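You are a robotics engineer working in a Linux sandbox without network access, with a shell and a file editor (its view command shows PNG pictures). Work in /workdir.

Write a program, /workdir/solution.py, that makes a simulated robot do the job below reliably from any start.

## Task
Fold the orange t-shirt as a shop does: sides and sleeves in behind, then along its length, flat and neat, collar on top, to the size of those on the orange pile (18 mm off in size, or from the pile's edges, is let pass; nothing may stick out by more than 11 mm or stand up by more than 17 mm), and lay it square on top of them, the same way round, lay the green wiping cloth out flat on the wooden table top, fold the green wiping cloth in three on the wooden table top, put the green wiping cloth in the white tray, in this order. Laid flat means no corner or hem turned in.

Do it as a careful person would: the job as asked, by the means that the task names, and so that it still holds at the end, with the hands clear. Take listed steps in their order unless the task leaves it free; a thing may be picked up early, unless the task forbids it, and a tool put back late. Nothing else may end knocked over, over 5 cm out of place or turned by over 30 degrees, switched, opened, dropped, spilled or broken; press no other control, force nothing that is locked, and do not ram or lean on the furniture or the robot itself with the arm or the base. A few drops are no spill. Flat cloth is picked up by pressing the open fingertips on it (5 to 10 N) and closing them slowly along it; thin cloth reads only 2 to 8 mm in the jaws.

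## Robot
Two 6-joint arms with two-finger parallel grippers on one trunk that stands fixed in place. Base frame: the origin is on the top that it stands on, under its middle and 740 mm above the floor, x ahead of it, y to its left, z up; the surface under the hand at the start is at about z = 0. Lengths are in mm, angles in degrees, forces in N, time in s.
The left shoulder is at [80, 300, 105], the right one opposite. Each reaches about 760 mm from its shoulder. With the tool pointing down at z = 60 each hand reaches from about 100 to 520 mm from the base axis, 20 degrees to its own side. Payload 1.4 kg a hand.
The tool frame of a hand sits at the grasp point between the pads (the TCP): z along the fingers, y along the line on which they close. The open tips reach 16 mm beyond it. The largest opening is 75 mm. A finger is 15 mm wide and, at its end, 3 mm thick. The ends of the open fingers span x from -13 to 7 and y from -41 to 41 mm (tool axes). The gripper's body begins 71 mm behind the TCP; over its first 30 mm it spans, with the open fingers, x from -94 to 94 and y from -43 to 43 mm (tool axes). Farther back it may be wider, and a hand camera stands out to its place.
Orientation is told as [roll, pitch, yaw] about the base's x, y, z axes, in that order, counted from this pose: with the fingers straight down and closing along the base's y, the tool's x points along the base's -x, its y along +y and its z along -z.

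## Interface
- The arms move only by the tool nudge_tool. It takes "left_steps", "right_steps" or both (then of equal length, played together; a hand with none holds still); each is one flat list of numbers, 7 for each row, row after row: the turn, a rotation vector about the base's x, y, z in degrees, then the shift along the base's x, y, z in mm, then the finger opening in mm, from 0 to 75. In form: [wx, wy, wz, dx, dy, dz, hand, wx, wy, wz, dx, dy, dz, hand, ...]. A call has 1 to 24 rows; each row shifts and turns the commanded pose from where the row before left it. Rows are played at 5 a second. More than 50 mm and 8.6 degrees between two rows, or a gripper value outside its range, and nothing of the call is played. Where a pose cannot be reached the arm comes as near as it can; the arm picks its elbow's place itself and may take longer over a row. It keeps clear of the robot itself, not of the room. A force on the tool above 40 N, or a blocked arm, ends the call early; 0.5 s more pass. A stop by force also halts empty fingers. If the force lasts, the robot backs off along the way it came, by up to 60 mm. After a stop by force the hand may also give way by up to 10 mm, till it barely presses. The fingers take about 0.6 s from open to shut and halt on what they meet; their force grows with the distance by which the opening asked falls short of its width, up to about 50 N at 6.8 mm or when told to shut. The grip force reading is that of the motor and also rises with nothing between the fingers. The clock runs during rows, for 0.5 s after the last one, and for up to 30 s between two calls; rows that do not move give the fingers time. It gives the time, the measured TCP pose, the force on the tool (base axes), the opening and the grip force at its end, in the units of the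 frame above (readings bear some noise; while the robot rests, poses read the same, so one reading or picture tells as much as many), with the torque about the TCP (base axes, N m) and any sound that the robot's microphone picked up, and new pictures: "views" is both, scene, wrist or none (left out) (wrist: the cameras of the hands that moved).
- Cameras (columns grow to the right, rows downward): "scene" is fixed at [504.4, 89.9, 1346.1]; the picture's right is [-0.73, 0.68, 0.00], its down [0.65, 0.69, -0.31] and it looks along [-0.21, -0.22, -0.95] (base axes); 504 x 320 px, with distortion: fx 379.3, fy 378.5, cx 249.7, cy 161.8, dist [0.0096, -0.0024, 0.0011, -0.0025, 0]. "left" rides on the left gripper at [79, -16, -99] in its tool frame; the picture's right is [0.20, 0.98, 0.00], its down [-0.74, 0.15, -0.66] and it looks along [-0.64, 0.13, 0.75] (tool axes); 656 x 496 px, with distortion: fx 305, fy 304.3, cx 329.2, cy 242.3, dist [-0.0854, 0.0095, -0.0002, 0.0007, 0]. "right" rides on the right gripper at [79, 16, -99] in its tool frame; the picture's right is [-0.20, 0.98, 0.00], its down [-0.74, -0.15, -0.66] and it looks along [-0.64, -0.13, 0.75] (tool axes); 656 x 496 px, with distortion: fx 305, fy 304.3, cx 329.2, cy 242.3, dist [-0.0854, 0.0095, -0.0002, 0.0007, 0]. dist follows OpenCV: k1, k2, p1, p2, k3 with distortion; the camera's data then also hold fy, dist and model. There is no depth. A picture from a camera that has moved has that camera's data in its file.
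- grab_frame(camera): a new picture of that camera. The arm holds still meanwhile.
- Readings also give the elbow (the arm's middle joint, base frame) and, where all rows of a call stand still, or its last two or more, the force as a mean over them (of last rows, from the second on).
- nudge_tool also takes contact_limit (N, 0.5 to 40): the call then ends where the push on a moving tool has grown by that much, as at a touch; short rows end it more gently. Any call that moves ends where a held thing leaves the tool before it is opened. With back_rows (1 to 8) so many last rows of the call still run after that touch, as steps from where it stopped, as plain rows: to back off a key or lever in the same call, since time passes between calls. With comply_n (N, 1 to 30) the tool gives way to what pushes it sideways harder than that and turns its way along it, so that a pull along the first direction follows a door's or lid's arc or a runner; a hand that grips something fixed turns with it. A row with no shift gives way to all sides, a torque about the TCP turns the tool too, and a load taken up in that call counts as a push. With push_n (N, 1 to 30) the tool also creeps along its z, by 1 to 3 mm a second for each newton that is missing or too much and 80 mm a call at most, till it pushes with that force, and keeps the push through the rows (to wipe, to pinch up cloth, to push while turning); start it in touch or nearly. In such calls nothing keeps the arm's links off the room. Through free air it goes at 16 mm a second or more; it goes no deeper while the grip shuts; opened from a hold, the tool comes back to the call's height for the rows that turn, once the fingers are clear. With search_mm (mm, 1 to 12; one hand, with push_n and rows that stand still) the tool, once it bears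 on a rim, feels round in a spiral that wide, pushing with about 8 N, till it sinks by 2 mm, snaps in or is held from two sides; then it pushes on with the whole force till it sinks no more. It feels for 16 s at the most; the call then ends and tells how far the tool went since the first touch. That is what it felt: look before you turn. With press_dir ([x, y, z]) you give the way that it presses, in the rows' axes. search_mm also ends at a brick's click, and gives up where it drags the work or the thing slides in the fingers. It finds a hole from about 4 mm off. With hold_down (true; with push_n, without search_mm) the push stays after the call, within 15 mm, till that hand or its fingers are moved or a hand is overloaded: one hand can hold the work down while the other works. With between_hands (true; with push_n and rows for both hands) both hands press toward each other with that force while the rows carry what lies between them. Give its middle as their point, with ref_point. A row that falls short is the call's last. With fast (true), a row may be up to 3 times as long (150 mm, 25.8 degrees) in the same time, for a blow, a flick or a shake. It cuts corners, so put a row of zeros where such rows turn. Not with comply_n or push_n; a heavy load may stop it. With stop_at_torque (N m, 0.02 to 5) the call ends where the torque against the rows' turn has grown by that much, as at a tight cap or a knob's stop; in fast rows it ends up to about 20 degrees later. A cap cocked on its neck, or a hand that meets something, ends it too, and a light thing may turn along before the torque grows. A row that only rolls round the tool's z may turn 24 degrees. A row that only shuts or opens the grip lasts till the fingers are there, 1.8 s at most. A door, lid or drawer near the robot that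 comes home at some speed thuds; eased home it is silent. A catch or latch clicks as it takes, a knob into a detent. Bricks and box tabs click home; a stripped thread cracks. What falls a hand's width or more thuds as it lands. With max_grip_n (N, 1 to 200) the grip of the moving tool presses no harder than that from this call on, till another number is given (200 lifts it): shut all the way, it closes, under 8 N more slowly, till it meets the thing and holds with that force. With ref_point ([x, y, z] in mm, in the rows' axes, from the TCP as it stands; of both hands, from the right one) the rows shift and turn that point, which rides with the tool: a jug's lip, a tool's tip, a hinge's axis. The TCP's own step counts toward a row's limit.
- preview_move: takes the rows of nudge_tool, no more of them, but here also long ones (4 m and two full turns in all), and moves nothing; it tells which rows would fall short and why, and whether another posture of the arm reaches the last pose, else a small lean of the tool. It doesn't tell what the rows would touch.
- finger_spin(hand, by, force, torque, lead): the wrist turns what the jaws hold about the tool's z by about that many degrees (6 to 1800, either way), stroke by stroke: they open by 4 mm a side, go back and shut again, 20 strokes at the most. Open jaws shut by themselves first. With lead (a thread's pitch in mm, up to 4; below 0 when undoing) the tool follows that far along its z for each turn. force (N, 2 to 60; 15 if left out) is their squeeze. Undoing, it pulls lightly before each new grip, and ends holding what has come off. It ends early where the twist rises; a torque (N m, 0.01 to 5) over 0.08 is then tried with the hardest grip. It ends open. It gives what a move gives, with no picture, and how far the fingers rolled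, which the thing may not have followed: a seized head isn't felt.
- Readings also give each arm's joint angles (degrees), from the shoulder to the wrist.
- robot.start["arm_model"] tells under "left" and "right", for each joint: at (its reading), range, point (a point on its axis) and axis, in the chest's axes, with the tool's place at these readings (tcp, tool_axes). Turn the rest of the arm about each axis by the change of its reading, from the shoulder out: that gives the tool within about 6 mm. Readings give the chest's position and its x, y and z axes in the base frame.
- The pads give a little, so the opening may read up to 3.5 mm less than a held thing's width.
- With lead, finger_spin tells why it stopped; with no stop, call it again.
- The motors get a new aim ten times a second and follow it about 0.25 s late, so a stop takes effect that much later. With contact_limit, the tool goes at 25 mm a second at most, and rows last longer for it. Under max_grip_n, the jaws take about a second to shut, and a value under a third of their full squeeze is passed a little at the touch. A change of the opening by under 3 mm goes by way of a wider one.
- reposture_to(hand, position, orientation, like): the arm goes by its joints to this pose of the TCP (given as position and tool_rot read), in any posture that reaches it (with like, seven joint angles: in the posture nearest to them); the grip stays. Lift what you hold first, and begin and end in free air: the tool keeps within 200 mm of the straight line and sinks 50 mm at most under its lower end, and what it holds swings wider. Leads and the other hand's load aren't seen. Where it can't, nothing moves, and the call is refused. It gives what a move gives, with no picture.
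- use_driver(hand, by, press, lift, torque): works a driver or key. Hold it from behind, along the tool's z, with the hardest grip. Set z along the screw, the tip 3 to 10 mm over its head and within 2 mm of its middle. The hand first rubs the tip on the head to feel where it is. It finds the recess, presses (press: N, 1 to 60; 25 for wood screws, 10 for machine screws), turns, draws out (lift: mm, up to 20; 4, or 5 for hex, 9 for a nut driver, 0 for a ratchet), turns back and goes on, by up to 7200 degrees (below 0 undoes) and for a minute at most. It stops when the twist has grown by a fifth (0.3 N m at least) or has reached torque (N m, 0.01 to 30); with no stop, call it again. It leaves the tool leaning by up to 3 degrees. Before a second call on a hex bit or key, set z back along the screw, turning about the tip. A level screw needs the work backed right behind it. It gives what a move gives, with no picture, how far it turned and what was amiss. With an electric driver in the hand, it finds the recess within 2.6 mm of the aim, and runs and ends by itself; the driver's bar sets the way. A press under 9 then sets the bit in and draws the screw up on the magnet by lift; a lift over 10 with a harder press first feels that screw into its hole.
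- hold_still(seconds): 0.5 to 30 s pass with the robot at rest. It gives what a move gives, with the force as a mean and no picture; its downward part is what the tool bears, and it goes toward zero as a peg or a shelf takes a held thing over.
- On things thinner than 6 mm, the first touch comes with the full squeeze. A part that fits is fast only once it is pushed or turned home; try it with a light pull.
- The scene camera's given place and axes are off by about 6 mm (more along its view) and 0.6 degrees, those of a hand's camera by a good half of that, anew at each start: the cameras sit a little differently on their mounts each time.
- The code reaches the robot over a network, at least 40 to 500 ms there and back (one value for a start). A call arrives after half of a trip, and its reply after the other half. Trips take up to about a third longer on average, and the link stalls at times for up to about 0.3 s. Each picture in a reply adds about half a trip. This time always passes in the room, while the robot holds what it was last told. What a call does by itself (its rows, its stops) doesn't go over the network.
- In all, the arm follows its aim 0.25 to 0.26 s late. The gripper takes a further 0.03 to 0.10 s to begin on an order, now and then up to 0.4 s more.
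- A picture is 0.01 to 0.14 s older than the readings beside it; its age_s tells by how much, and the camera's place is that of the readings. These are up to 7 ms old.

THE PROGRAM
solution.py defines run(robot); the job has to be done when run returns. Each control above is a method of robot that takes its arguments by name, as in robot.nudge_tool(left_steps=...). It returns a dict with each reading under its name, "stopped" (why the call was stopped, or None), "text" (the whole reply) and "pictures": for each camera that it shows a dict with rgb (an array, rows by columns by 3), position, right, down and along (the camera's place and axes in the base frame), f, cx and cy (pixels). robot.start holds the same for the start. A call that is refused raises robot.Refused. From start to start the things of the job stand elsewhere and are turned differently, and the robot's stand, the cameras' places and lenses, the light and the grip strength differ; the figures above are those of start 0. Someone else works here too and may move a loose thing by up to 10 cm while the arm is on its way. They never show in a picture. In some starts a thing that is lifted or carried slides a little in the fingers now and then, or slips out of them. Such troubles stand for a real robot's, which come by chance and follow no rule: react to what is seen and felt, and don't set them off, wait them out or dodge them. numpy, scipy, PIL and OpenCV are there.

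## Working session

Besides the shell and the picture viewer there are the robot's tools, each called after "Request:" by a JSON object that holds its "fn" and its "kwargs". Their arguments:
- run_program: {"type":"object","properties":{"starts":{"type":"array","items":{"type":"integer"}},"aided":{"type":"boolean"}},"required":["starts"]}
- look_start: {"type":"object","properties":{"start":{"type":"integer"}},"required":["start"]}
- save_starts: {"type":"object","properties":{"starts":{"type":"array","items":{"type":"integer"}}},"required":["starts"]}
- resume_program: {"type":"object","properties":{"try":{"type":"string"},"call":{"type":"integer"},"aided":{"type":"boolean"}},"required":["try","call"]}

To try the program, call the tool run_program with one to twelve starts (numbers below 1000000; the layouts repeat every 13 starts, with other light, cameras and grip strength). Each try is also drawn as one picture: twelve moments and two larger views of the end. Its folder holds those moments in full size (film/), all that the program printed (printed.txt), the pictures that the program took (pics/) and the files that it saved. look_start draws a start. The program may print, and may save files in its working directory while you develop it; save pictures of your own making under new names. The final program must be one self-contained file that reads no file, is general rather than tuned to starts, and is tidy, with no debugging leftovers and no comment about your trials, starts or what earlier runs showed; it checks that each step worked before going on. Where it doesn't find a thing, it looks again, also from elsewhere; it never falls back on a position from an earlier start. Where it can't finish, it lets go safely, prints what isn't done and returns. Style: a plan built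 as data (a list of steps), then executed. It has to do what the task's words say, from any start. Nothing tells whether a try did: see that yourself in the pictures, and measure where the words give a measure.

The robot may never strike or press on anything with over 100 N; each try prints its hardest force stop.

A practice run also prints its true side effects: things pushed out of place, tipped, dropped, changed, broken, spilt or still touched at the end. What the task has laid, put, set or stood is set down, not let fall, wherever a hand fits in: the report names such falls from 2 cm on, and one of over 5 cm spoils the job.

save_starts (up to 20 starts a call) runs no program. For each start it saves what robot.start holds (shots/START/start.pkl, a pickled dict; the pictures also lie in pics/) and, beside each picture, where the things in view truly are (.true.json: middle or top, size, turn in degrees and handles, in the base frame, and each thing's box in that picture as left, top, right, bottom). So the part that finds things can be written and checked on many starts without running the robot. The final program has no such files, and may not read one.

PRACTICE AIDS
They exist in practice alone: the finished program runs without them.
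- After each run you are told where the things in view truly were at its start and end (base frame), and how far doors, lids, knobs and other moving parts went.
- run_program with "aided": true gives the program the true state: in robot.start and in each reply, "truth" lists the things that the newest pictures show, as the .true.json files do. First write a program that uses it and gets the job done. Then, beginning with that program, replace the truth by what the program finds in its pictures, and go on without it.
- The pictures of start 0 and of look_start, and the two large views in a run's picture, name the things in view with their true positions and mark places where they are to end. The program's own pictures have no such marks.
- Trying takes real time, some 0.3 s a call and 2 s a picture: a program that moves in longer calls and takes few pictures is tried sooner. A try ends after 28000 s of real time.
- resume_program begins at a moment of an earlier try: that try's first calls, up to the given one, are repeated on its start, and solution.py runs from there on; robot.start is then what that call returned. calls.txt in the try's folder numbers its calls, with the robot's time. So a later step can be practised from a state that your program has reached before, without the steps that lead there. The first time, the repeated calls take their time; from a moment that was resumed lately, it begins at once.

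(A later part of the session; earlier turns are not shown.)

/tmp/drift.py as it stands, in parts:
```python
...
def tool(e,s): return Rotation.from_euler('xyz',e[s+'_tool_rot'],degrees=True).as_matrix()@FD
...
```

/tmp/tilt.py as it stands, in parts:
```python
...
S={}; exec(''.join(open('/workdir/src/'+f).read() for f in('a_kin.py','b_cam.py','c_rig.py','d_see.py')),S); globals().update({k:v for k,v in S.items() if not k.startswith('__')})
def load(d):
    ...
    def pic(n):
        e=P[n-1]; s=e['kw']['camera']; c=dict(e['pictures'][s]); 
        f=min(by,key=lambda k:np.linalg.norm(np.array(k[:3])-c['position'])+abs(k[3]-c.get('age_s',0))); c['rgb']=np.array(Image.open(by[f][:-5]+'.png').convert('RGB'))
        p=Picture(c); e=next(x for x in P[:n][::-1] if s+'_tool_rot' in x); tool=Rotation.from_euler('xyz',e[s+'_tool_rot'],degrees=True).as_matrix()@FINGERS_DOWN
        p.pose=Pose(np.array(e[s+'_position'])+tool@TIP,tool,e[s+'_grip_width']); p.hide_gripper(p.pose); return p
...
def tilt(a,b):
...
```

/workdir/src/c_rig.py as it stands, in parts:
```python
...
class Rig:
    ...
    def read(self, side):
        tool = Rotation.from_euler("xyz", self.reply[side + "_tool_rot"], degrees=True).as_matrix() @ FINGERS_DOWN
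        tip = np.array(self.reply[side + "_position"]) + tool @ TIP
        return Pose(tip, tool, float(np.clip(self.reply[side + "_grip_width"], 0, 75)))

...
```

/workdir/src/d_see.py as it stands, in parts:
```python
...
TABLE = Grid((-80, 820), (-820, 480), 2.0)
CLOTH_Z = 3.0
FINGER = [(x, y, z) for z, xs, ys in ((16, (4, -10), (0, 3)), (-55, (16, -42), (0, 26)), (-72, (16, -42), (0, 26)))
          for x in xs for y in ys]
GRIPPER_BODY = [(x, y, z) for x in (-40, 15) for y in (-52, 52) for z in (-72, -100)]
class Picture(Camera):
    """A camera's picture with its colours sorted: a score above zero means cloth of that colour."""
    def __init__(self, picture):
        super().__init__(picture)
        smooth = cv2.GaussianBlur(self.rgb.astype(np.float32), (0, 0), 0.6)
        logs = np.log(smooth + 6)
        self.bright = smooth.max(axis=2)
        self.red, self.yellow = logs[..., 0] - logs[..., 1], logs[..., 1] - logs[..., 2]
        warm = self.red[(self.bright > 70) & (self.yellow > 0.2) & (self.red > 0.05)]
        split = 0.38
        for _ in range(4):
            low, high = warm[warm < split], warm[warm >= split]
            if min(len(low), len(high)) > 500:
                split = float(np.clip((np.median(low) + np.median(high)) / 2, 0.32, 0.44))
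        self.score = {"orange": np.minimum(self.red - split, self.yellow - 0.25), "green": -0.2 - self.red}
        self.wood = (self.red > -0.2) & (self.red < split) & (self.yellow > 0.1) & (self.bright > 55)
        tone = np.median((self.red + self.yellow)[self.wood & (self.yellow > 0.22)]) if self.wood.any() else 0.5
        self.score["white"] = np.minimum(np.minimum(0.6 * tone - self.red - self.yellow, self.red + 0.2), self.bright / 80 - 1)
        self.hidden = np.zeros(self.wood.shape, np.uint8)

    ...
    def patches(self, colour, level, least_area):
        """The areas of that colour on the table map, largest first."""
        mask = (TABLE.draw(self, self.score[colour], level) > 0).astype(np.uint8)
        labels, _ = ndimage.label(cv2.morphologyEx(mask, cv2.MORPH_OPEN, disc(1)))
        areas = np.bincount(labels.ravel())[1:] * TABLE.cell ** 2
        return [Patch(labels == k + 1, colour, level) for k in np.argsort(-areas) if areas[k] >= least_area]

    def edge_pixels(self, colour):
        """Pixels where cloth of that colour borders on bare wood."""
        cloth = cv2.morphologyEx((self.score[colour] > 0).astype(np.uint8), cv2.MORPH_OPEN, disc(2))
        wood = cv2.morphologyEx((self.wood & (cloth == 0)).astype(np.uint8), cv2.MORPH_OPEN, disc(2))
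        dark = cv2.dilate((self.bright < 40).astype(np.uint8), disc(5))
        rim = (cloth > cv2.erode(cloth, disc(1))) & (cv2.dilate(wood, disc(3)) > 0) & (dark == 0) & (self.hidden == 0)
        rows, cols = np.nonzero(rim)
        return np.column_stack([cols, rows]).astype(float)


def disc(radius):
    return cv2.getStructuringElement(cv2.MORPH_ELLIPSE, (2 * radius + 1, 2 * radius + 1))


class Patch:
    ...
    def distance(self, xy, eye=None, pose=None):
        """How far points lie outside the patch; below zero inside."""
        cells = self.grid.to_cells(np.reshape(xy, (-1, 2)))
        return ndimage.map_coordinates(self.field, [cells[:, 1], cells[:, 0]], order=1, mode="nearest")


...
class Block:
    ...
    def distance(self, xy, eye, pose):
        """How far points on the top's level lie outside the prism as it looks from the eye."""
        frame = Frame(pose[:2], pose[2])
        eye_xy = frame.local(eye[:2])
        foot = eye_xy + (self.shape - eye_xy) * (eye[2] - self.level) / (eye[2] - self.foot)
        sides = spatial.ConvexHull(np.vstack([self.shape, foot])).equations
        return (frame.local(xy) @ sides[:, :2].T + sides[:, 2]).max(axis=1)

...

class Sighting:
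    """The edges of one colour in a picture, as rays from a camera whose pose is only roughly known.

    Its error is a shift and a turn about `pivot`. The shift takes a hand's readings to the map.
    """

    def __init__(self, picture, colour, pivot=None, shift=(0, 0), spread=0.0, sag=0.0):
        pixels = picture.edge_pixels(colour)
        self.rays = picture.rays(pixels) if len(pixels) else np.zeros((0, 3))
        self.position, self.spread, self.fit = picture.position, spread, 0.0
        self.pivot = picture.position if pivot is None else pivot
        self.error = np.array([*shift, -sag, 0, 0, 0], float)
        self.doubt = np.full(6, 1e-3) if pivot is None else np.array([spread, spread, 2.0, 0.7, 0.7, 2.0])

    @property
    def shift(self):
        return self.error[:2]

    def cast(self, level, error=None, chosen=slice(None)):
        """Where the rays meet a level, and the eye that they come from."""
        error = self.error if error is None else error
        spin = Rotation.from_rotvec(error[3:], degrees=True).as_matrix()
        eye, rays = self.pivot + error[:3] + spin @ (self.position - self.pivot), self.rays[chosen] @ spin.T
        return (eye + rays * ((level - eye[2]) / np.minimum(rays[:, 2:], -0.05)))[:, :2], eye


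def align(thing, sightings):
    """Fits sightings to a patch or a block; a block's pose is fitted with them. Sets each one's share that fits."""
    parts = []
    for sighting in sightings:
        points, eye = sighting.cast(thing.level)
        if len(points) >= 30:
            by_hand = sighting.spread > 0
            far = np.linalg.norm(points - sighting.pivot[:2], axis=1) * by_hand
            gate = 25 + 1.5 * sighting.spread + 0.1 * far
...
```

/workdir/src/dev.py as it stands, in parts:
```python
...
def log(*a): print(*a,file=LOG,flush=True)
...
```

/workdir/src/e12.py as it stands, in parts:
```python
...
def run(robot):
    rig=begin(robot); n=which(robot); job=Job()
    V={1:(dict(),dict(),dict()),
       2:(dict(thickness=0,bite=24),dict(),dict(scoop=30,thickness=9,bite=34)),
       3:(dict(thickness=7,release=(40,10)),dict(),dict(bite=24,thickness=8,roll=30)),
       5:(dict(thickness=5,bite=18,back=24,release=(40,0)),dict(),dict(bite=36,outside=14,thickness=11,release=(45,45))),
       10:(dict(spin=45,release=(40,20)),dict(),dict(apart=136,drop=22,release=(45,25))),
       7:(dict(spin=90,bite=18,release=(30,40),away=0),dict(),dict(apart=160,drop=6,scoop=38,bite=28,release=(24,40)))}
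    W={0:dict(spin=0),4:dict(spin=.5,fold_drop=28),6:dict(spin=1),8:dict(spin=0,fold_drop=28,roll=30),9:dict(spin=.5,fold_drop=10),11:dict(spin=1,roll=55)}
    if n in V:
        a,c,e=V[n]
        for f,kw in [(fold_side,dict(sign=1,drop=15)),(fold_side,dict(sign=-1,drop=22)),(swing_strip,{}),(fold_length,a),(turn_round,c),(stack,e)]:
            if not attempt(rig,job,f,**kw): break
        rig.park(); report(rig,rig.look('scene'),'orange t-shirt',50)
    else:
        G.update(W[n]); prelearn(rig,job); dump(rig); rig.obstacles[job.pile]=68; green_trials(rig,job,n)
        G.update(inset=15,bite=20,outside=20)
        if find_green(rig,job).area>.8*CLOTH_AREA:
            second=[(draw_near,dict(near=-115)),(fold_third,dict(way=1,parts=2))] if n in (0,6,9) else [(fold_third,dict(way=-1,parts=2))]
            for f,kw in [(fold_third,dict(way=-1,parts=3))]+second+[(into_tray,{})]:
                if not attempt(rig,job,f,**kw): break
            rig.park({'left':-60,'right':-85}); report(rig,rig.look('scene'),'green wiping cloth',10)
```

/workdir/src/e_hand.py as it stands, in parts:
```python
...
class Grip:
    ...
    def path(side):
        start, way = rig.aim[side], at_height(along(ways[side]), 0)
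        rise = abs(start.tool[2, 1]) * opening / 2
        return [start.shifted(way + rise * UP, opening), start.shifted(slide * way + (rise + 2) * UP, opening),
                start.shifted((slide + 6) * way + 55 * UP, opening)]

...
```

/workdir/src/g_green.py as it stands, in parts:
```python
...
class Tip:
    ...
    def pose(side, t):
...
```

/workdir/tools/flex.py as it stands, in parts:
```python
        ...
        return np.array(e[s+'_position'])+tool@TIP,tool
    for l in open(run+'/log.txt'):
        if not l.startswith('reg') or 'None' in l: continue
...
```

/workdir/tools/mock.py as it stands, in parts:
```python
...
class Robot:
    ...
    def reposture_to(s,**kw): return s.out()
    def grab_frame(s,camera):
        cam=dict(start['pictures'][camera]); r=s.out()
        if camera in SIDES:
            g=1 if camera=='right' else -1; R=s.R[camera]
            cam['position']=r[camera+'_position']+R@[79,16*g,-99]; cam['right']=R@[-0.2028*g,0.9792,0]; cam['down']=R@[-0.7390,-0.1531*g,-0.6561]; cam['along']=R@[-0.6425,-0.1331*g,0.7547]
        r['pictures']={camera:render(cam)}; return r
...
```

View /workdir/v/a.png

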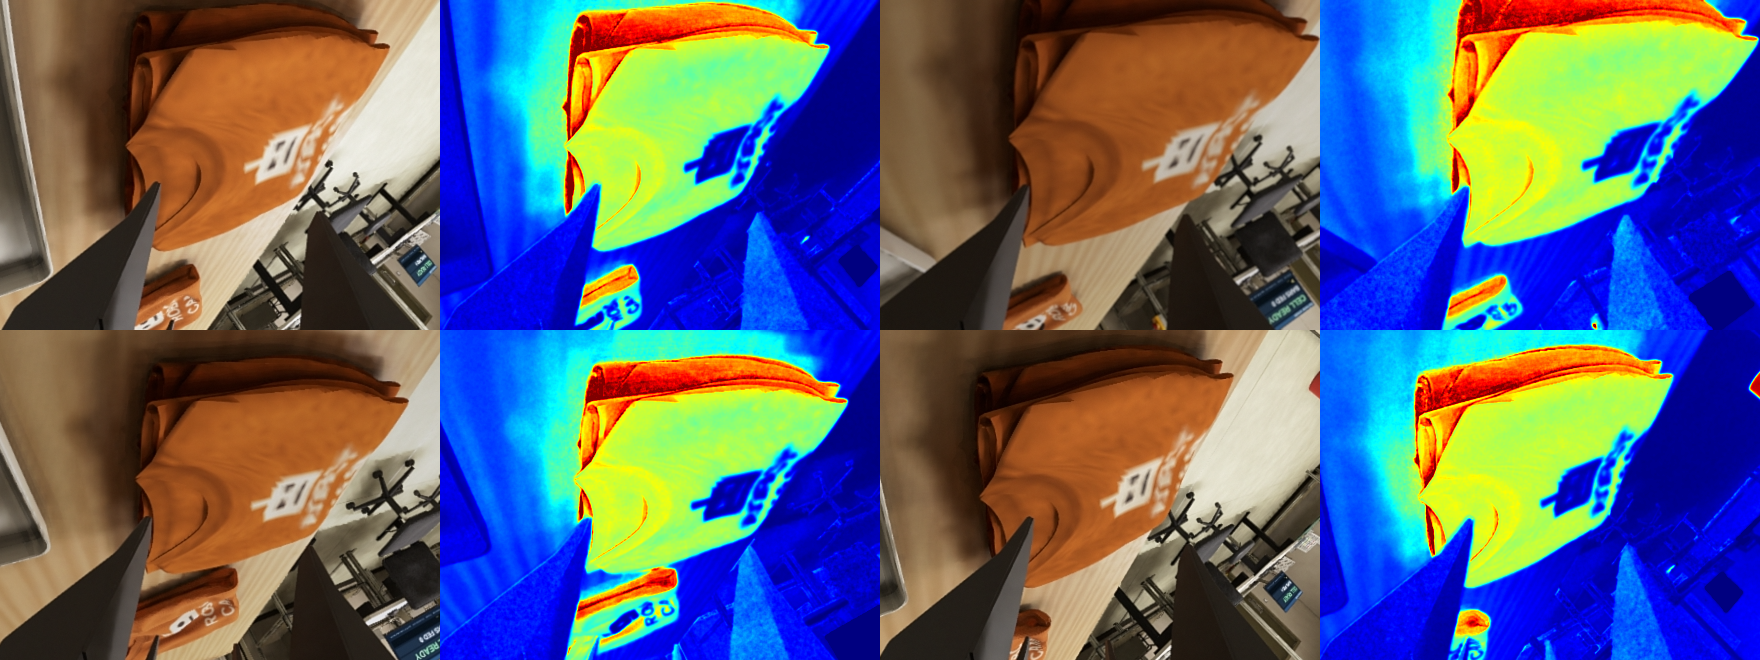

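```bash
cd /workdir; mkdir -p old/src_018 && cp src/*.py old/src_018/; python3 - <<'E'
s=open('src/d_see.py').read()
old=s[s.index('        self.score = {"orange"'):s.index('        self.hidden = np.zeros')]
new='''        lit = np.percentile(self.bright[self.yellow > 0.2], 70) if len(warm) else 150
        split = split + 0.28 * np.maximum(1 - self.bright / lit, 0)
        self.wood = (self.red > -0.2) & (self.red < split) & (self.yellow > 0.1) & (self.bright > 35)
        tone = np.median((self.red + self.yellow)[self.wood & (self.yellow > 0.22)]) if self.wood.any() else 0.5
        white = np.minimum(np.minimum(0.6 * tone - self.red - self.yellow, self.red + 0.2), self.bright / 80 - 1)
        orange = np.minimum(self.red - split, self.yellow - 0.25)
        enclosed = cv2.morphologyEx(cv2.morphologyEx((orange > 0).astype(np.uint8), cv2.MORPH_OPEN, disc(1)), cv2.MORPH_CLOSE, disc(12))
        printed = ndimage.binary_fill_holes(enclosed) & (cv2.dilate((white > -0.2 * tone).astype(np.uint8), disc(3)) > 0)
        self.score = {"orange": np.where(printed, np.maximum(orange, 0.1), orange), "green": -0.2 - self.red, "white": white}
'''
s=s.replace(old,new)
s=s.replace('dark = cv2.dilate((self.bright < 40).astype(np.uint8), disc(5))','dark = cv2.dilate(((self.bright < 40) & (self.red < 0.45) & (cloth == 0)).astype(np.uint8), disc(5))')
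old=s[s.index('class Sighting:'):s.index('def align(')]
new='''class Sighting:
    """The edges of one colour in a picture, as rays from a camera whose pose is only roughly known.

    A hand camera's error is a shift, which takes the hand's readings to the map, and a turn in the tool's axes about its tip.
    """

    def __init__(self, picture, colour, hand=None, shift=(0, 0), spread=0.0, sag=0.0, skew=(0, 0, 0)):
        pixels = picture.edge_pixels(colour)
        self.rays = picture.rays(pixels) if len(pixels) else np.zeros((0, 3))
        self.position, self.spread, self.fit = picture.position, spread, 0.0
        self.pivot, self.axes = (picture.position, np.eye(3)) if hand is None else (hand.tip, hand.tool)
        self.error = np.array([*shift, -sag, *skew], float)
        self.doubt = np.full(6, 1e-3) if hand is None else np.array([spread, spread, *DOUBT])

    @property
    def shift(self):
        return self.error[:2]

    def cast(self, level, error=None, chosen=slice(None)):
        """Where the rays meet a level, and the eye that they come from."""
        error = self.error if error is None else error
        spin = Rotation.from_rotvec(self.axes @ error[3:], degrees=True).as_matrix()
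        eye, rays = self.pivot + error[:3] + spin @ (self.position - self.pivot), self.rays[chosen] @ spin.T
        return (eye + rays * ((level - eye[2]) / np.minimum(rays[:, 2:], -0.05)))[:, :2], eye


'''
s=s.replace(old,new).replace('CLOTH_Z = 3.0\n','CLOTH_Z = 3.0\nDOUBT = (2.5, 1.0, 1.0, 2.5)\n')
open('src/d_see.py','w').write(s)
E
cat > /tmp/regs.py <<'E'
import sys; sys.path.insert(0,'/tmp')
from tilt import *
import tilt
tilt.S['DOUBT']=(4,3,3,4)
def scene(d,P,n):
    k=max(e['n'] for e in P[:n] if e['kw'].get('camera')=='scene'); c=dict(P[k-1]['pictures']['scene'])
    fs=sorted(glob.glob(d+'/pics/*_scene.png')); idx=sum(1 for e in P[:k] if e['kw'].get('camera')=='scene')
    c['rgb']=np.array(Image.open(fs[idx]).convert('RGB')); return Picture(c)
rows=[]
for d in sys.argv[1:]:
    P,pic=load(d); step=''
    for l in open(d+'/log.txt').read().splitlines():
        if l.startswith('STEP'): step=l.split()[1]
        m=re.match(r" *(\d+) above",l)
        if m and step in('fold_side','fold_length','turn_round','stack'):
            n=int(m[1]); z={'fold_side':3,'fold_length':7}.get(step,10); sc=scene(d,P,n)
            for e in P[n:n+2]:
                if e['name']!='grab_frame': continue
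                s=e['kw']['camera']; p=pic(e['n']); patch=min(sc.patches('orange',z,20000),key=lambda q:q.distance(p.pose.tip[:2])[0])
                v=Sighting(p,'orange',p.pose,(0,0),20,2); align(patch,[v]); out=p.pose.tip[:2]-[60,300 if s=='left' else -300]; r=np.linalg.norm(out); out/=r
                w=p.pose.tool@v.error[3:]; print(d[-10:],step,s[0],round(r),'err',v.error.round(1),'droop',round(float(w[:2]@[-out[1],out[0]]),1),'side',round(float(w[:2]@out),1),'fit',round(v.fit,2))
E
cd /tmp; python3 regs.py /workdir/runs/018_start{1,2,3,5,7} 2>&1 | sed 's/  */ /g'
```

```text
018_start1 fold_side r 422 err [ 3.7 -5.3 -3.5 0.3 -1.8 -1.7] droop -0.2 side -1.7 fit 0.99
018_start1 fold_side r 351 err [ 2.1 -10.6 -3.8 0. -0.3 -1.9] droop -0.2 side 0.4 fit 1.0
018_start1 fold_length l 503 err [18.1 3.9 -7.7 -5.7 -1.9 0.4] droop 5.8 side 1.7 fit 1.0
018_start1 fold_length r 222 err [ 6.3 -9.1 -0.9 2.7 2.9 -0.9] droop 0.7 side -3.8 fit 1.0
018_start1 turn_round r 433 err [ 1.8 -5.4 -6.1 0.4 3.4 1.2] droop 0.5 side 3.5 fit 0.93
018_start1 stack l 521 err [11.7 7.3 -6.6 2.1 -3. -0.3] droop -2.4 side -2.5 fit 0.99
018_start1 stack r 316 err [ 0.5 -5.1 -9. -1.5 3.9 -4.1] droop -1.3 side -4.6 fit 0.93
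018_start1 stack l 516 err [17. 3. -4.2 3.8 5.3 1.3] droop 6.1 side -2.2 fit 0.81
018_start1 stack r 312 err [ 0.3 -4.4 -11.4 0.9 0.7 -2. ] droop -1.7 side -0.5 fit 0.85
018_start1 stack l 514 err [13.1 -0.4 -7.7 3. 9. 1.9] droop 9.6 side -0.7 fit 0.73
018_start2 fold_side r 415 err [-18. 18.2 1.4 -2.3 -1.3 2.2] droop -2.6 side -0.9 fit 0.99
018_start2 fold_side r 357 err [-14. -5.5 0.1 0.6 -4. 0.8] droop -2.3 side 3.2 fit 1.0
018_start2 fold_length l 514 err [ 2.1 34.7 -5.4 -5. -2.3 0.1] droop 5.0 side 2.2 fit 0.93
018_start2 fold_length r 217 err [-8.4 1.3 2.7 -0.4 1.2 2.7] droop 1.2 side -0.2 fit 1.0
018_start2 turn_round r 439 err [-8.1 7.5 6.9 -4.8 10. 4.4] droop -6.0 side 9.7 fit 0.86
018_start2 stack l 516 err [ 9.4 -5.8 -7.5 5.1 1.7 16.8] droop 4.9 side 1.9 fit 0.85
018_start2 stack r 312 err [-9.9 5.6 -3.3 2.4 3.2 0.8] droop -2.5 side -2.4 fit 0.88
018_start3 fold_side r 405 err [20.6 4.8 1.8 0.9 -0.2 0.9] droop 0.8 side -0.4 fit 0.98
018_start3 fold_side r 312 err [13.4 8.5 0.1 -1.5 -0.2 0.6] droop 1.3 side 0.8 fit 0.99
018_start3 fold_length l 467 err [14.5 7.8 0.5 -3.1 0.1 0.3] droop 3.1 side 0.1 fit 1.0
018_start3 fold_length r 171 err [14.4 10.8 2.2 0.6 0.8 2.4] droop 0.8 side -1.2 fit 1.0
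018_start3 turn_round r 395 err [15.3 14.8 -5.8 0.9 1.6 3.5] droop 0.8 side 2.0 fit 0.85
018_start3 stack l 526 err [21.3 -3.3 -9.5 2.4 4. -1. ] droop 4.4 side -1.4 fit 0.87
018_start3 stack r 296 err [18.3 2.6 -6.5 -1.9 2.4 -1.3] droop 0.6 side -3.0 fit 0.81
018_start3 stack l 531 err [24.9 -6.7 -7.1 3.6 5.1 -1.6] droop 5.8 side -2.4 fit 0.85
018_start3 stack r 281 err [17.4 -0.7 -4.9 -0.9 4.4 -0.9] droop -0.6 side -4.5 fit 0.85
018_start3 stack r 288 err [17. -2.6 -1.6 -4.2 -0.2 -0.2] droop 3.8 side -1.1 fit 0.93
018_start3 stack l 519 err [20. 2.2 -4. 3.6 4.4 0.4] droop 5.3 side -2.0 fit 0.65
018_start3 stack r 285 err [15.1 -1. -1. -2.4 2.5 -0.8] droop 1.3 side -3.1 fit 0.82
018_start3 stack l 520 err [13.5 -6.7 -3.3 2.6 5. -2.5] droop 5.2 side -2.0 fit 0.82
018_start3 stack r 289 err [14.9 -1.3 -2.1 -4.7 2.8 -1.1] droop 3.2 side -4.1 fit 0.86
018_start3 stack l 519 err [15.5 -6.3 -1.6 3.3 3.3 -3.1] droop 3.8 side -3.2 fit 0.72
018_start3 stack r 292 err [13.6 -1.4 -2.3 -3.7 3.3 -0.9] droop 2.4 side -4.3 fit 0.83
018_start5 fold_side r 437 err [18.4 -3.1 -4.1 0.4 -0.1 0.7] droop 0.3 side -0.2 fit 1.0
018_start5 fold_side r 351 err [12. 13.1 -4.1 -1.3 0.8 0.7] droop 1.5 side -0.2 fit 0.99
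018_start5 fold_length l 500 err [20.1 9.2 -6.5 -3.7 -2.3 2.9] droop 3.8 side 2.6 fit 1.0
018_start5 fold_length r 222 err [15.9 11.8 1. 1.1 3.3 1.4] droop 2.1 side -3.0 fit 1.0
018_start5 fold_length l 511 err [24.3 14. -2.6 -2.8 1.3 3.7] droop 2.7 side -0.7 fit 0.94
018_start5 turn_round r 423 err [ 7.8 17.7 -4.8 0. 3.9 2.1] droop 0.5 side 4.1 fit 1.0
018_start5 stack l 510 err [ 26.7 1.5 -10. 2.3 4.2 2.1] droop 4.9 side 0.3 fit 0.97
018_start5 stack r 309 err [15.5 -0.4 -5.7 -4.4 3.6 -1.2] droop 3.3 side -4.5 fit 0.9
018_start5 stack l 506 err [25.1 6.6 -0.8 5. 2.7 4.2] droop 4.9 side -1.8 fit 0.87
018_start7 fold_side r 419 err [ 4.6 8.2 -2.8 -1.2 -0.7 -3. ] droop -1.3 side -0.1 fit 1.0
018_start7 fold_side r 357 err [ 5.7 -13.3 -3.2 1.4 -1.5 -3.4] droop -2.1 side 0.9 fit 0.99
018_start7 fold_length l 507 err [ 3.2 -4.9 -4.1 -3.2 -0. 2.7] droop 3.2 side 0.3 fit 1.0
018_start7 fold_length r 224 err [ 8.7 -8.1 -1.8 4.5 1.7 -1.8] droop -1.7 side -4.4 fit 0.98
```

```bash
cd /workdir; wc -l src/*; cat tools/build.sh; cat src/a_kin.py src/b_cam.py
```

```text
   162 src/a_kin.py
    61 src/b_cam.py
   198 src/c_rig.py
   263 src/d_see.py
    77 src/dev.py
    21 src/e10.py
    24 src/e11.py
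    74 src/e12.py
    56 src/e2.py
    40 src/e3.py
    40 src/e4.py
    69 src/e5.py
    47 src/e6.py
    12 src/e7.py
    67 src/e8.py
    15 src/e9.py
   308 src/e_hand.py
   196 src/f_shirt.py
   346 src/g_green.py
    90 src/x1.py
   101 src/x2.py
  2267 total
#!/bin/bash
# usage: build.sh files...  (concatenates src parts into solution.py)
cd /workdir/src; cat "$@" > ../solution.py; python3 -m py_compile ../solution.py && echo built; rm -rf ../__pycache__; date
import math

import cv2
import numpy as np
from scipy import ndimage, optimize, spatial
from scipy.spatial.transform import Rotation

SIDES = ("left", "right")
UP = np.array([0.0, 0.0, 1.0])


# ---------------------------------------------------------------- geometry

def unit(v):
    v = np.asarray(v, float)
    return v / max(np.linalg.norm(v), 1e-9)


def heading_of(v):
    return math.degrees(math.atan2(v[1], v[0]))


def along(heading):
    return np.array([math.cos(math.radians(heading)), math.sin(math.radians(heading))])


def wrap(angle, period=360.0):
    return (angle + period / 2) % period - period / 2


def at_height(xy, z):
    return np.array([xy[0], xy[1], z], float)


def turn(axis, degrees):
    return Rotation.from_rotvec(unit(axis) * math.radians(degrees)).as_matrix()


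def turn_between(a, b):
    """Rotation vector in degrees that takes the axes a to the axes b."""
    return Rotation.from_matrix(b @ a.T).as_rotvec(degrees=True)


FINGERS_DOWN = np.diag([-1.0, 1.0, -1.0])


def tool_axes(heading, lean=0.0, roll=0.0):
    """Fingers down, closing across `heading`; the tips lean toward it, and roll toward its left."""
    return turn(UP, heading) @ turn([1, 0, 0], roll) @ turn([0, 1, 0], -lean) @ FINGERS_DOWN


# -------------------------------------------------------------- kinematics

TIP = np.array([-3.0, 0.0, 16.0])


class Arm:
    """Closed-form model of one arm. Poses are those of the point between the fingertips."""

    JOINTS = (0, 1, 3, 4, 5, 6)
    STIFFNESS = np.array([80.0, 80.0, 80.0, 10.0, 10.0, 10.0])

    def __init__(self, side, start):
        model = start["arm_model"][side]
        points = np.array(model["point"]) + np.array(start["chest position"])
        axes = np.array(model["tool_axes"]).T
        self.mirror = np.diag([1.0, -1.0 if side == "left" else 1.0, 1.0])
        self.base = np.array([points[0][0], points[0][1], points[1][2]])
        self.offset = np.linalg.norm(points[1][:2] - points[0][:2])
        self.upper = np.linalg.norm(points[3] - points[1])
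        self.fore = np.linalg.norm(points[4] - points[3])
        fore = points[4] - points[3]
        self.crook = model["at"][1] + model["at"][3] - math.degrees(math.atan2(np.hypot(*fore[:2]), fore[2]))
        wrist = points[6] + axes[:, 2] * ((points[5] - points[6]) @ axes[:, 2])
        self.link = np.linalg.norm(wrist - points[4])
        tcp = np.array(model["tcp"]) + np.array(start["chest position"])
        self.hand = axes.T @ (tcp - wrist) * [1, 0, 1] + TIP
        self.limits = np.array([model["range"][j] for j in self.JOINTS], float)

    def frames(self, q):
        """Points on the six joint axes, the axes, the tip and the tool's axes."""
        a1, a2, a3, a4, a5, a6 = np.radians(q)
        out = np.array([math.cos(a1), math.sin(a1), 0.0])
        across = np.array([-math.sin(a1), math.cos(a1), 0.0])
        ray = lambda angle: math.sin(angle) * out + math.cos(angle) * UP
        shoulder = self.offset * out
        elbow = shoulder + self.upper * ray(a2)
        knuckle = elbow + self.fore * ray(a2 + a3 - math.radians(self.crook))
        wrist = knuckle + self.link * ray(a2 + a3 + a4)
        z = math.sin(a5) * ray(a2 + a3 + a4) + math.cos(a5) * across
        hinge = ray(a2 + a3 + a4 + math.pi / 2)
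        x = math.cos(a6) * hinge + math.sin(a6) * np.cross(z, hinge)
        m = self.mirror
        tool = np.column_stack([m @ x, np.cross(m @ z, m @ x), m @ z])
        points = np.array([0 * UP, shoulder, elbow, knuckle, wrist, wrist]) @ m + self.base
        axes = np.array([UP, across, across, across, hinge, z]) @ m * m[1, 1]
        return points, axes, points[4] + tool @ self.hand, tool

    def solve(self, tip, tool):
        """Joint angles for a pose, and the margin (degrees, or mm of stretch) that the first five joints have left."""
        m = self.mirror
        wrist = m @ (tip - tool @ self.hand - self.base)
        x, z = m @ tool[:, 0], m @ tool[:, 2]
        a1 = math.atan2(wrist[1], wrist[0])
        out = np.array([math.cos(a1), math.sin(a1), 0.0])
        across = np.array([-math.sin(a1), math.cos(a1), 0.0])
        pitch = math.atan2(z @ out, z[2]) % (2 * math.pi)
        a5 = math.acos(np.clip(z @ across, -1, 1))
        hinge = math.cos(pitch) * out - math.sin(pitch) * UP
        a6 = math.atan2(x @ np.cross(z, hinge), x @ hinge)
        r = wrist @ out - self.link * math.sin(pitch) - self.offset
        h = wrist[2] - self.link * math.cos(pitch)
        span = math.hypot(r, h)
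        bend = math.acos(np.clip((span ** 2 - self.upper ** 2 - self.fore ** 2) / (2 * self.upper * self.fore), -1, 1))
        a2 = math.atan2(r, h) - math.atan2(self.fore * math.sin(bend), self.upper + self.fore * math.cos(bend))
        a3 = bend + math.radians(self.crook)
        q = np.degrees([a1, a2, a3, pitch - a2 - a3, a5, a6])
        room = np.minimum(q - self.limits[:, 0], self.limits[:, 1] - q)
        return q, min(room[:5].min(), self.upper + self.fore - span)

    def jacobian(self, q):
        points, axes, tip, _ = self.frames(q)
        return np.vstack([np.cross(axes, tip - points).T / 1000, axes.T])

    def pushing(self, tip, tool, force):
        """The pose to command so that the soft joints, held at the given pose, push with `force`."""
        q, _ = self.solve(tip, tool)
        torque = self.jacobian(q)[:3].T @ force
        return self.frames(q + np.degrees(torque / self.STIFFNESS))[2:]

    def easy_lean(self, tip, heading, roll=0.0, least=0.0, most=90.0, margin=8.0):
        """The smallest lean from `least` on at which the pose is reached with a margin, else the best one."""
        leans = np.arange(least, most + 0.1, 2.0)
        margins = np.array([self.solve(tip, tool_axes(heading, lean, roll))[1] for lean in leans])
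        return leans[np.argmax(np.minimum(margins, margin))]

    def eased(self, tip, tool, margin=6.0):
        """The tool's axes, tilted away from the shoulder no more than the arm needs to get there."""
        hand, ray, best, most = unit(tool @ self.hand), unit(tip - self.base), tool, -math.inf
        for tilt in np.arange(0, math.degrees(math.acos(min(hand @ ray, 1))) + 1, 1.5):
            tilted = turn(np.cross(hand, ray), tilt) @ tool
            if tilt and (tip - tilted @ self.hand - self.base)[:2] @ unit(ray[:2]) < 60:
                break
            room = self.solve(tip, tilted)[1]
            if room >= margin:
                return tilted
            if room > most:
                best, most = tilted, room
        return best

    def nearest(self, tip, tool, margin=2.5):
        """The pose itself if it is within reach, else one close to it that is."""
        tool = self.eased(tip, tool, margin)
        q, room = self.solve(tip, tool)
        low, high = self.limits[:, 0] + margin, self.limits[:, 1] - margin
        if room >= margin and low[5] <= q[5] <= high[5]:
            return tip, tool
        low[2] = self.crook + 11
        return self.frames(np.clip(q, low, high))[2:]

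    def outward(self, point):
        return heading_of(np.asarray(point)[:2] - self.base[:2])


# ----------------------------------------------------------------- cameras

class Camera:
    """One picture with the place and lens of the camera that took it."""

    def __init__(self, picture):
        self.rgb = np.ascontiguousarray(np.asarray(picture["rgb"], np.uint8))
        self.position = np.array(picture["position"], float)
        axes = np.column_stack([picture["right"], picture["down"], picture["along"]])
        self.axes = Rotation.from_matrix(axes).as_matrix()
        self.focal = np.array([picture["f"], picture.get("fy", picture["f"])], float)
        self.centre = np.array([picture["cx"], picture["cy"]], float)
        self.dist = np.array(picture.get("dist", np.zeros(5)), float)

    def project(self, points):
        """Pixels of base-frame points; far outside the picture for points out of view."""
        local = (np.asarray(points, float) - self.position) @ self.axes
        depth = local[..., 2]
        x, y = (local[..., k] / np.maximum(depth, 1.0) for k in (0, 1))
        r2 = x * x + y * y
        k1, k2, p1, p2, k3 = self.dist
        gain = 1 + r2 * (k1 + r2 * (k2 + r2 * k3))
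        bent = np.stack([x * gain + 2 * p1 * x * y + p2 * (r2 + 2 * x * x),
                         y * gain + p1 * (r2 + 2 * y * y) + 2 * p2 * x * y], -1)
        return np.where(((depth > 1) & (r2 < 4))[..., None], bent * self.focal + self.centre, -1e4)

    def rays(self, pixels):
        lens = np.array([[self.focal[0], 0, self.centre[0]], [0, self.focal[1], self.centre[1]], [0, 0, 1]])
        flat = cv2.undistortPoints(np.asarray(pixels, float).reshape(-1, 1, 2), lens, self.dist).reshape(-1, 2)
        return np.column_stack([flat, np.ones(len(flat))]) @ self.axes.T

    def on_level(self, pixels, z=0.0):
        rays = self.rays(pixels)
        return (self.position + rays * ((z - self.position[2]) / rays[:, 2:]))[:, :2]


class Grid:
    """A map of a level: the picture's top is far from the robot, its left is the robot's left."""

    def __init__(self, x_range, y_range, cell):
        self.top, self.left, self.cell = x_range[1], y_range[1], cell
        self.shape = (int((x_range[1] - x_range[0]) / cell), int((y_range[1] - y_range[0]) / cell))

    def to_base(self, cols_rows):
        cols_rows = np.asarray(cols_rows, float)
        return np.stack([self.top - cols_rows[..., 1] * self.cell, self.left - cols_rows[..., 0] * self.cell], -1)

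    def to_cells(self, xy):
        xy = np.asarray(xy, float)
        return np.stack([self.left - xy[..., 1], self.top - xy[..., 0]], -1) / self.cell

    def points(self):
        return self.to_base(np.stack(np.meshgrid(np.arange(self.shape[1]), np.arange(self.shape[0])), -1))

    def draw(self, camera, image, z=0.0, interpolation=cv2.INTER_LINEAR):
        """What `image` (aligned with the camera's picture) shows on the level z."""
        xy = self.points()
        pixels = camera.project(np.dstack([xy, np.full(self.shape, float(z))])).astype(np.float32)
        return cv2.remap(image, pixels[..., 0], pixels[..., 1], interpolation)
```

```bash
cd /workdir; cat src/c_rig.py
```

```text
# ------------------------------------------------------------------ motion

HULL = np.array([(x, y, z) for x in (-42, 16) for y in (-52, 0, 52) for z in (-71, -101)]
                + [(x, y, z) for x in (60, 96) for y in (-36, 0, 36) for z in (-82, -120)], float)


class Pose:
    def __init__(self, tip, tool, opening=None):
        self.tip, self.tool, self.opening = np.array(tip, float), np.array(tool, float), opening

    @property
    def tcp(self):
        return self.tip - self.tool @ TIP

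    def shifted(self, by, opening=None):
        return Pose(self.tip + by, self.tool, self.opening if opening is None else opening)

    def toward(self, other, share):
        spin = Rotation.from_rotvec(turn_between(self.tool, other.tool) * share, degrees=True).as_matrix()
        return Pose(self.tip + (other.tip - self.tip) * share, spin @ self.tool,
                    self.opening + (other.opening - self.opening) * share)


class Offsets:
    """How far the scene camera's map lies from each hand's readings, learnt from the hand cameras.

    A Gaussian process: both hands share the scene camera's error, and each adds its own.
    """

    MIDDLE = np.array([400.0, -200.0])

    def __init__(self):
        self.samples = []

    def add(self, side, xy, shift):
        self.samples.append((side, np.array(xy), np.array(shift)))

    def covariance(self, side_a, a, side_b, b):
        linear = 0.018 ** 2 * ((a - self.MIDDLE) @ (b - self.MIDDLE))
        own = 5 ** 2 + linear + 3 ** 2 * math.exp(-np.sum((a - b) ** 2) / (2 * 150 ** 2))
        return 12 ** 2 + linear + (side_a == side_b) * own

    def at(self, side, xy):
        """The shift from reading to map there, and how unsure it is."""
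        if not self.samples:
            return np.zeros(2), 18.0
        xy = np.array(xy[:2], float)
        known = np.array([[self.covariance(*a[:2], *b[:2]) for b in self.samples] for a in self.samples])
        link = np.array([self.covariance(side, xy, *a[:2]) for a in self.samples])
        weights = np.linalg.solve(known + 9 * np.eye(len(link)), link)
        doubt = max(self.covariance(side, xy, side, xy) - weights @ link, 0)
        return weights @ np.array([a[2] for a in self.samples]), math.sqrt(doubt + 25)

    def to_arm(self, side, xy):
        return np.array(xy[:2]) - self.at(side, xy)[0]


PARKED = {"left": 0.0, "right": -85.0}


class Rig:
    """Both arms: keeps the commanded poses and turns paths into rows."""

    def __init__(self, robot):
        self.robot, self.reply = robot, dict(robot.start)
        self.arms = {side: Arm(side, robot.start) for side in SIDES}
        self.aim = {side: self.read(side) for side in SIDES}
        self.adrift = set()
        self.offsets = Offsets()
        self.obstacles = {}

    def read(self, side):
        tool = Rotation.from_euler("xyz", self.reply[side + "_tool_rot"], degrees=True).as_matrix() @ FINGERS_DOWN
        tip = np.array(self.reply[side + "_position"]) + tool @ TIP
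        return Pose(tip, tool, float(np.clip(self.reply[side + "_grip_width"], 0, 75)))

    def rows_along(self, paths, speed, grip_speed):
        """One pose a row for each hand; the hands pass their waypoints together."""
        def between(starts, goals, shift, spin, opening):
            count = max(max(np.linalg.norm(goal.tcp - starts[side].tcp) / shift, abs(goal.opening - starts[side].opening) / opening,
                            np.linalg.norm(turn_between(starts[side].tool, goal.tool)) / spin, 1) for side, goal in goals.items())
            count = math.ceil(count - 1e-6)
            return [{side: starts[side].toward(goal, (n + 1) / count) for side, goal in goals.items()} for n in range(count)]

        last = {side: self.aim[side] for side in paths}
        rows = [last]
        for k in range(max(map(len, paths.values()))):
            goals = {side: path[min(k, len(path) - 1)] for side, path in paths.items()}
            goals = {side: Pose(goal.tip, goal.tool, last[side].opening if goal.opening is None else goal.opening)
                     for side, goal in goals.items()}
            for row in between(last, goals, min(speed / 5, 120), np.clip(speed / 25, 8, 20), grip_speed / 5):
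                reached = {side: Pose(*self.arms[side].nearest(pose.tip, pose.tool), pose.opening) for side, pose in row.items()}
                rows += between(rows[-1], reached, 145, 25, 80)
            last = goals
        return {side: [row[side] for row in rows[1:]] for side in paths}

    def move(self, paths, speed=200.0, grip_speed=150.0, **options):
        """Plays the waypoints of one hand or both. Tells why it stopped early, else None."""
        rows = self.rows_along(paths, speed, grip_speed)
        count = len(next(iter(rows.values())))
        for first in range(0, count, 24):
            steps = {}
            for side in rows:
                poses = [self.aim[side]] + rows[side][first:first + 24]
                steps[side + "_steps"] = [[*turn_between(a.tool, b.tool), *(b.tcp - a.tcp), min(max(b.opening, 0), 75)]
                                          for a, b in zip(poses, poses[1:])]
                self.aim[side] = poses[-1]
            table = np.vstack(list(steps.values()))
            extra = dict(options)
            if np.linalg.norm(table[:, :3], axis=1).max() > 8.5 or np.linalg.norm(table[:, 3:6], axis=1).max() > 49.5:
                extra["fast"] = True
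            self.reply = self.robot.nudge_tool(**{k: [float(v) for row in t for v in row] for k, t in steps.items()}, **extra)
            short = [line for line in self.reply["text"].splitlines() if "out of reach" in line]
            if self.reply["stopped"] or short:
                for side in rows:
                    here = self.read(side)
                    self.aim[side] = Pose(here.tip, here.tool, self.aim[side].opening)
                self.adrift |= set(rows)
                return self.reply["stopped"] or short[0]
        return None

    def pose(self, side, xy, z, heading=None, opening=None, lean=0.0, roll=0.0):
        """A pose with the fingers as steep as the arm allows, but leaning by at least `lean`."""
        arm, tip = self.arms[side], at_height(xy, z)
        heading = arm.outward(tip) if heading is None else heading
        return Pose(tip, tool_axes(heading, arm.easy_lean(tip, heading, roll, lean), roll), opening)

    def headroom(self, side, pose):
        """How far the gripper's body and camera are above the table and the obstacles, which are blocks with their heights."""
        hull = pose.tcp + HULL @ pose.tool.T
        xy, floor = hull[:, :2] + self.offsets.at(side, pose.tip)[0], np.zeros(len(hull))
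        for block, top in self.obstacles.items():
            gap = (np.abs(block.frame.local(xy)) - [block.length / 2, block.width / 2]).max(axis=1)
            floor = np.maximum(floor, top - 2.5 * np.maximum(gap - 6, 0))
        return (hull[:, 2] - floor).min()

    def tilted(self, side, xy, z, tool, opening=None):
        """A pose with the given axes, tilted as far as its reach demands and raised as far as obstacles do."""
        tip = at_height(xy, z)
        pose = Pose(tip, self.arms[side].eased(tip, tool), opening)
        return pose.shifted(max(14 - self.headroom(side, pose), 0) * UP)

    def contact(self, side, xy):
        """What the tip's height reads when it touches the table; the arm sags as it stretches."""
        return 2 + 6 * (np.linalg.norm(np.asarray(xy)[:2] - self.arms[side].base[:2]) / 600) ** 2

    def pressing(self, side, pose, newtons):
        return Pose(*self.arms[side].pushing(pose.tip, pose.tool, -newtons * UP), pose.opening)

    def by_joints(self, side, start, goal, count):
        """Waypoints from one pose to another, straight in the joints, which keeps them within reach."""
        arm = self.arms[side]
        q0, q1 = arm.solve(start.tip, start.tool)[0], arm.solve(goal.tip, goal.tool)[0]
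        return [Pose(*arm.frames(q0 + (q1 - q0) * (k + 1) / count)[2:], goal.opening) for k in range(count)]

    def travel(self, goals, **options):
        """Free moves from poses above the work to others."""
        count = 1
        for side, goal in goals.items():
            arm, start = self.arms[side], self.aim[side]
            swing = np.abs(arm.solve(goal.tip, goal.tool)[0] - arm.solve(start.tip, start.tool)[0]).max()
            count = max(count, math.ceil(np.linalg.norm(goal.tip - start.tip) / 80), math.ceil(swing / 16))
        paths = {side: self.by_joints(side, self.aim[side], goal, count) for side, goal in goals.items()}
        return self.move(paths, speed=600, grip_speed=400, **options)

    def park(self, headings=PARKED):
        """Draws the arms back from the table's middle, out of the scene camera's way."""
        goals = {side: self.pose(side, self.arms[side].base[:2] + 200 * along(heading), 200) for side, heading in headings.items()}
        goals = {side: goal for side, goal in goals.items() if np.linalg.norm(goal.tip - self.aim[side].tip) > 1}
        if goals:
            self.travel(goals)
        for side in self.adrift & set(goals):
            goal = goals[side]
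            joints = np.insert(self.arms[side].solve(goal.tip, goal.tool)[0], 2, 0.0)
            angles = Rotation.from_matrix(goal.tool @ FINGERS_DOWN).as_euler("xyz", degrees=True)
            self.reply = self.robot.reposture_to(hand=side, position=goal.tcp.tolist(), orientation=angles.tolist(),
                                                 like=joints.tolist())
            self.aim[side] = Pose(goal.tip, goal.tool, self.aim[side].opening)
            self.adrift.discard(side)

    def skeleton(self, side, pose):
        """Points along an arm's middle line, and on to its hand camera."""
        arm = self.arms[side]
        joints, axes, _, _ = arm.frames(arm.solve(pose.tip, pose.tool)[0])
        motor = joints[4] - 45 * axes[4] * arm.mirror[1, 1]
        chain = [*joints[1:5], motor, joints[4], pose.tip - 70 * pose.tool[:, 2], pose.tcp + pose.tool @ [55, 0, -100]]
        return np.vstack([np.linspace(a, b, 6) for a, b in zip(chain, chain[1:])])

    def look(self, name):
        picture = Picture(self.robot.grab_frame(camera=name)["pictures"][name])
        if name in SIDES:
            picture.hide_gripper(self.read(name))
        else:
            for side in SIDES:
                picture.hide_arm(self.skeleton(side, self.read(side)))
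        return picture
```

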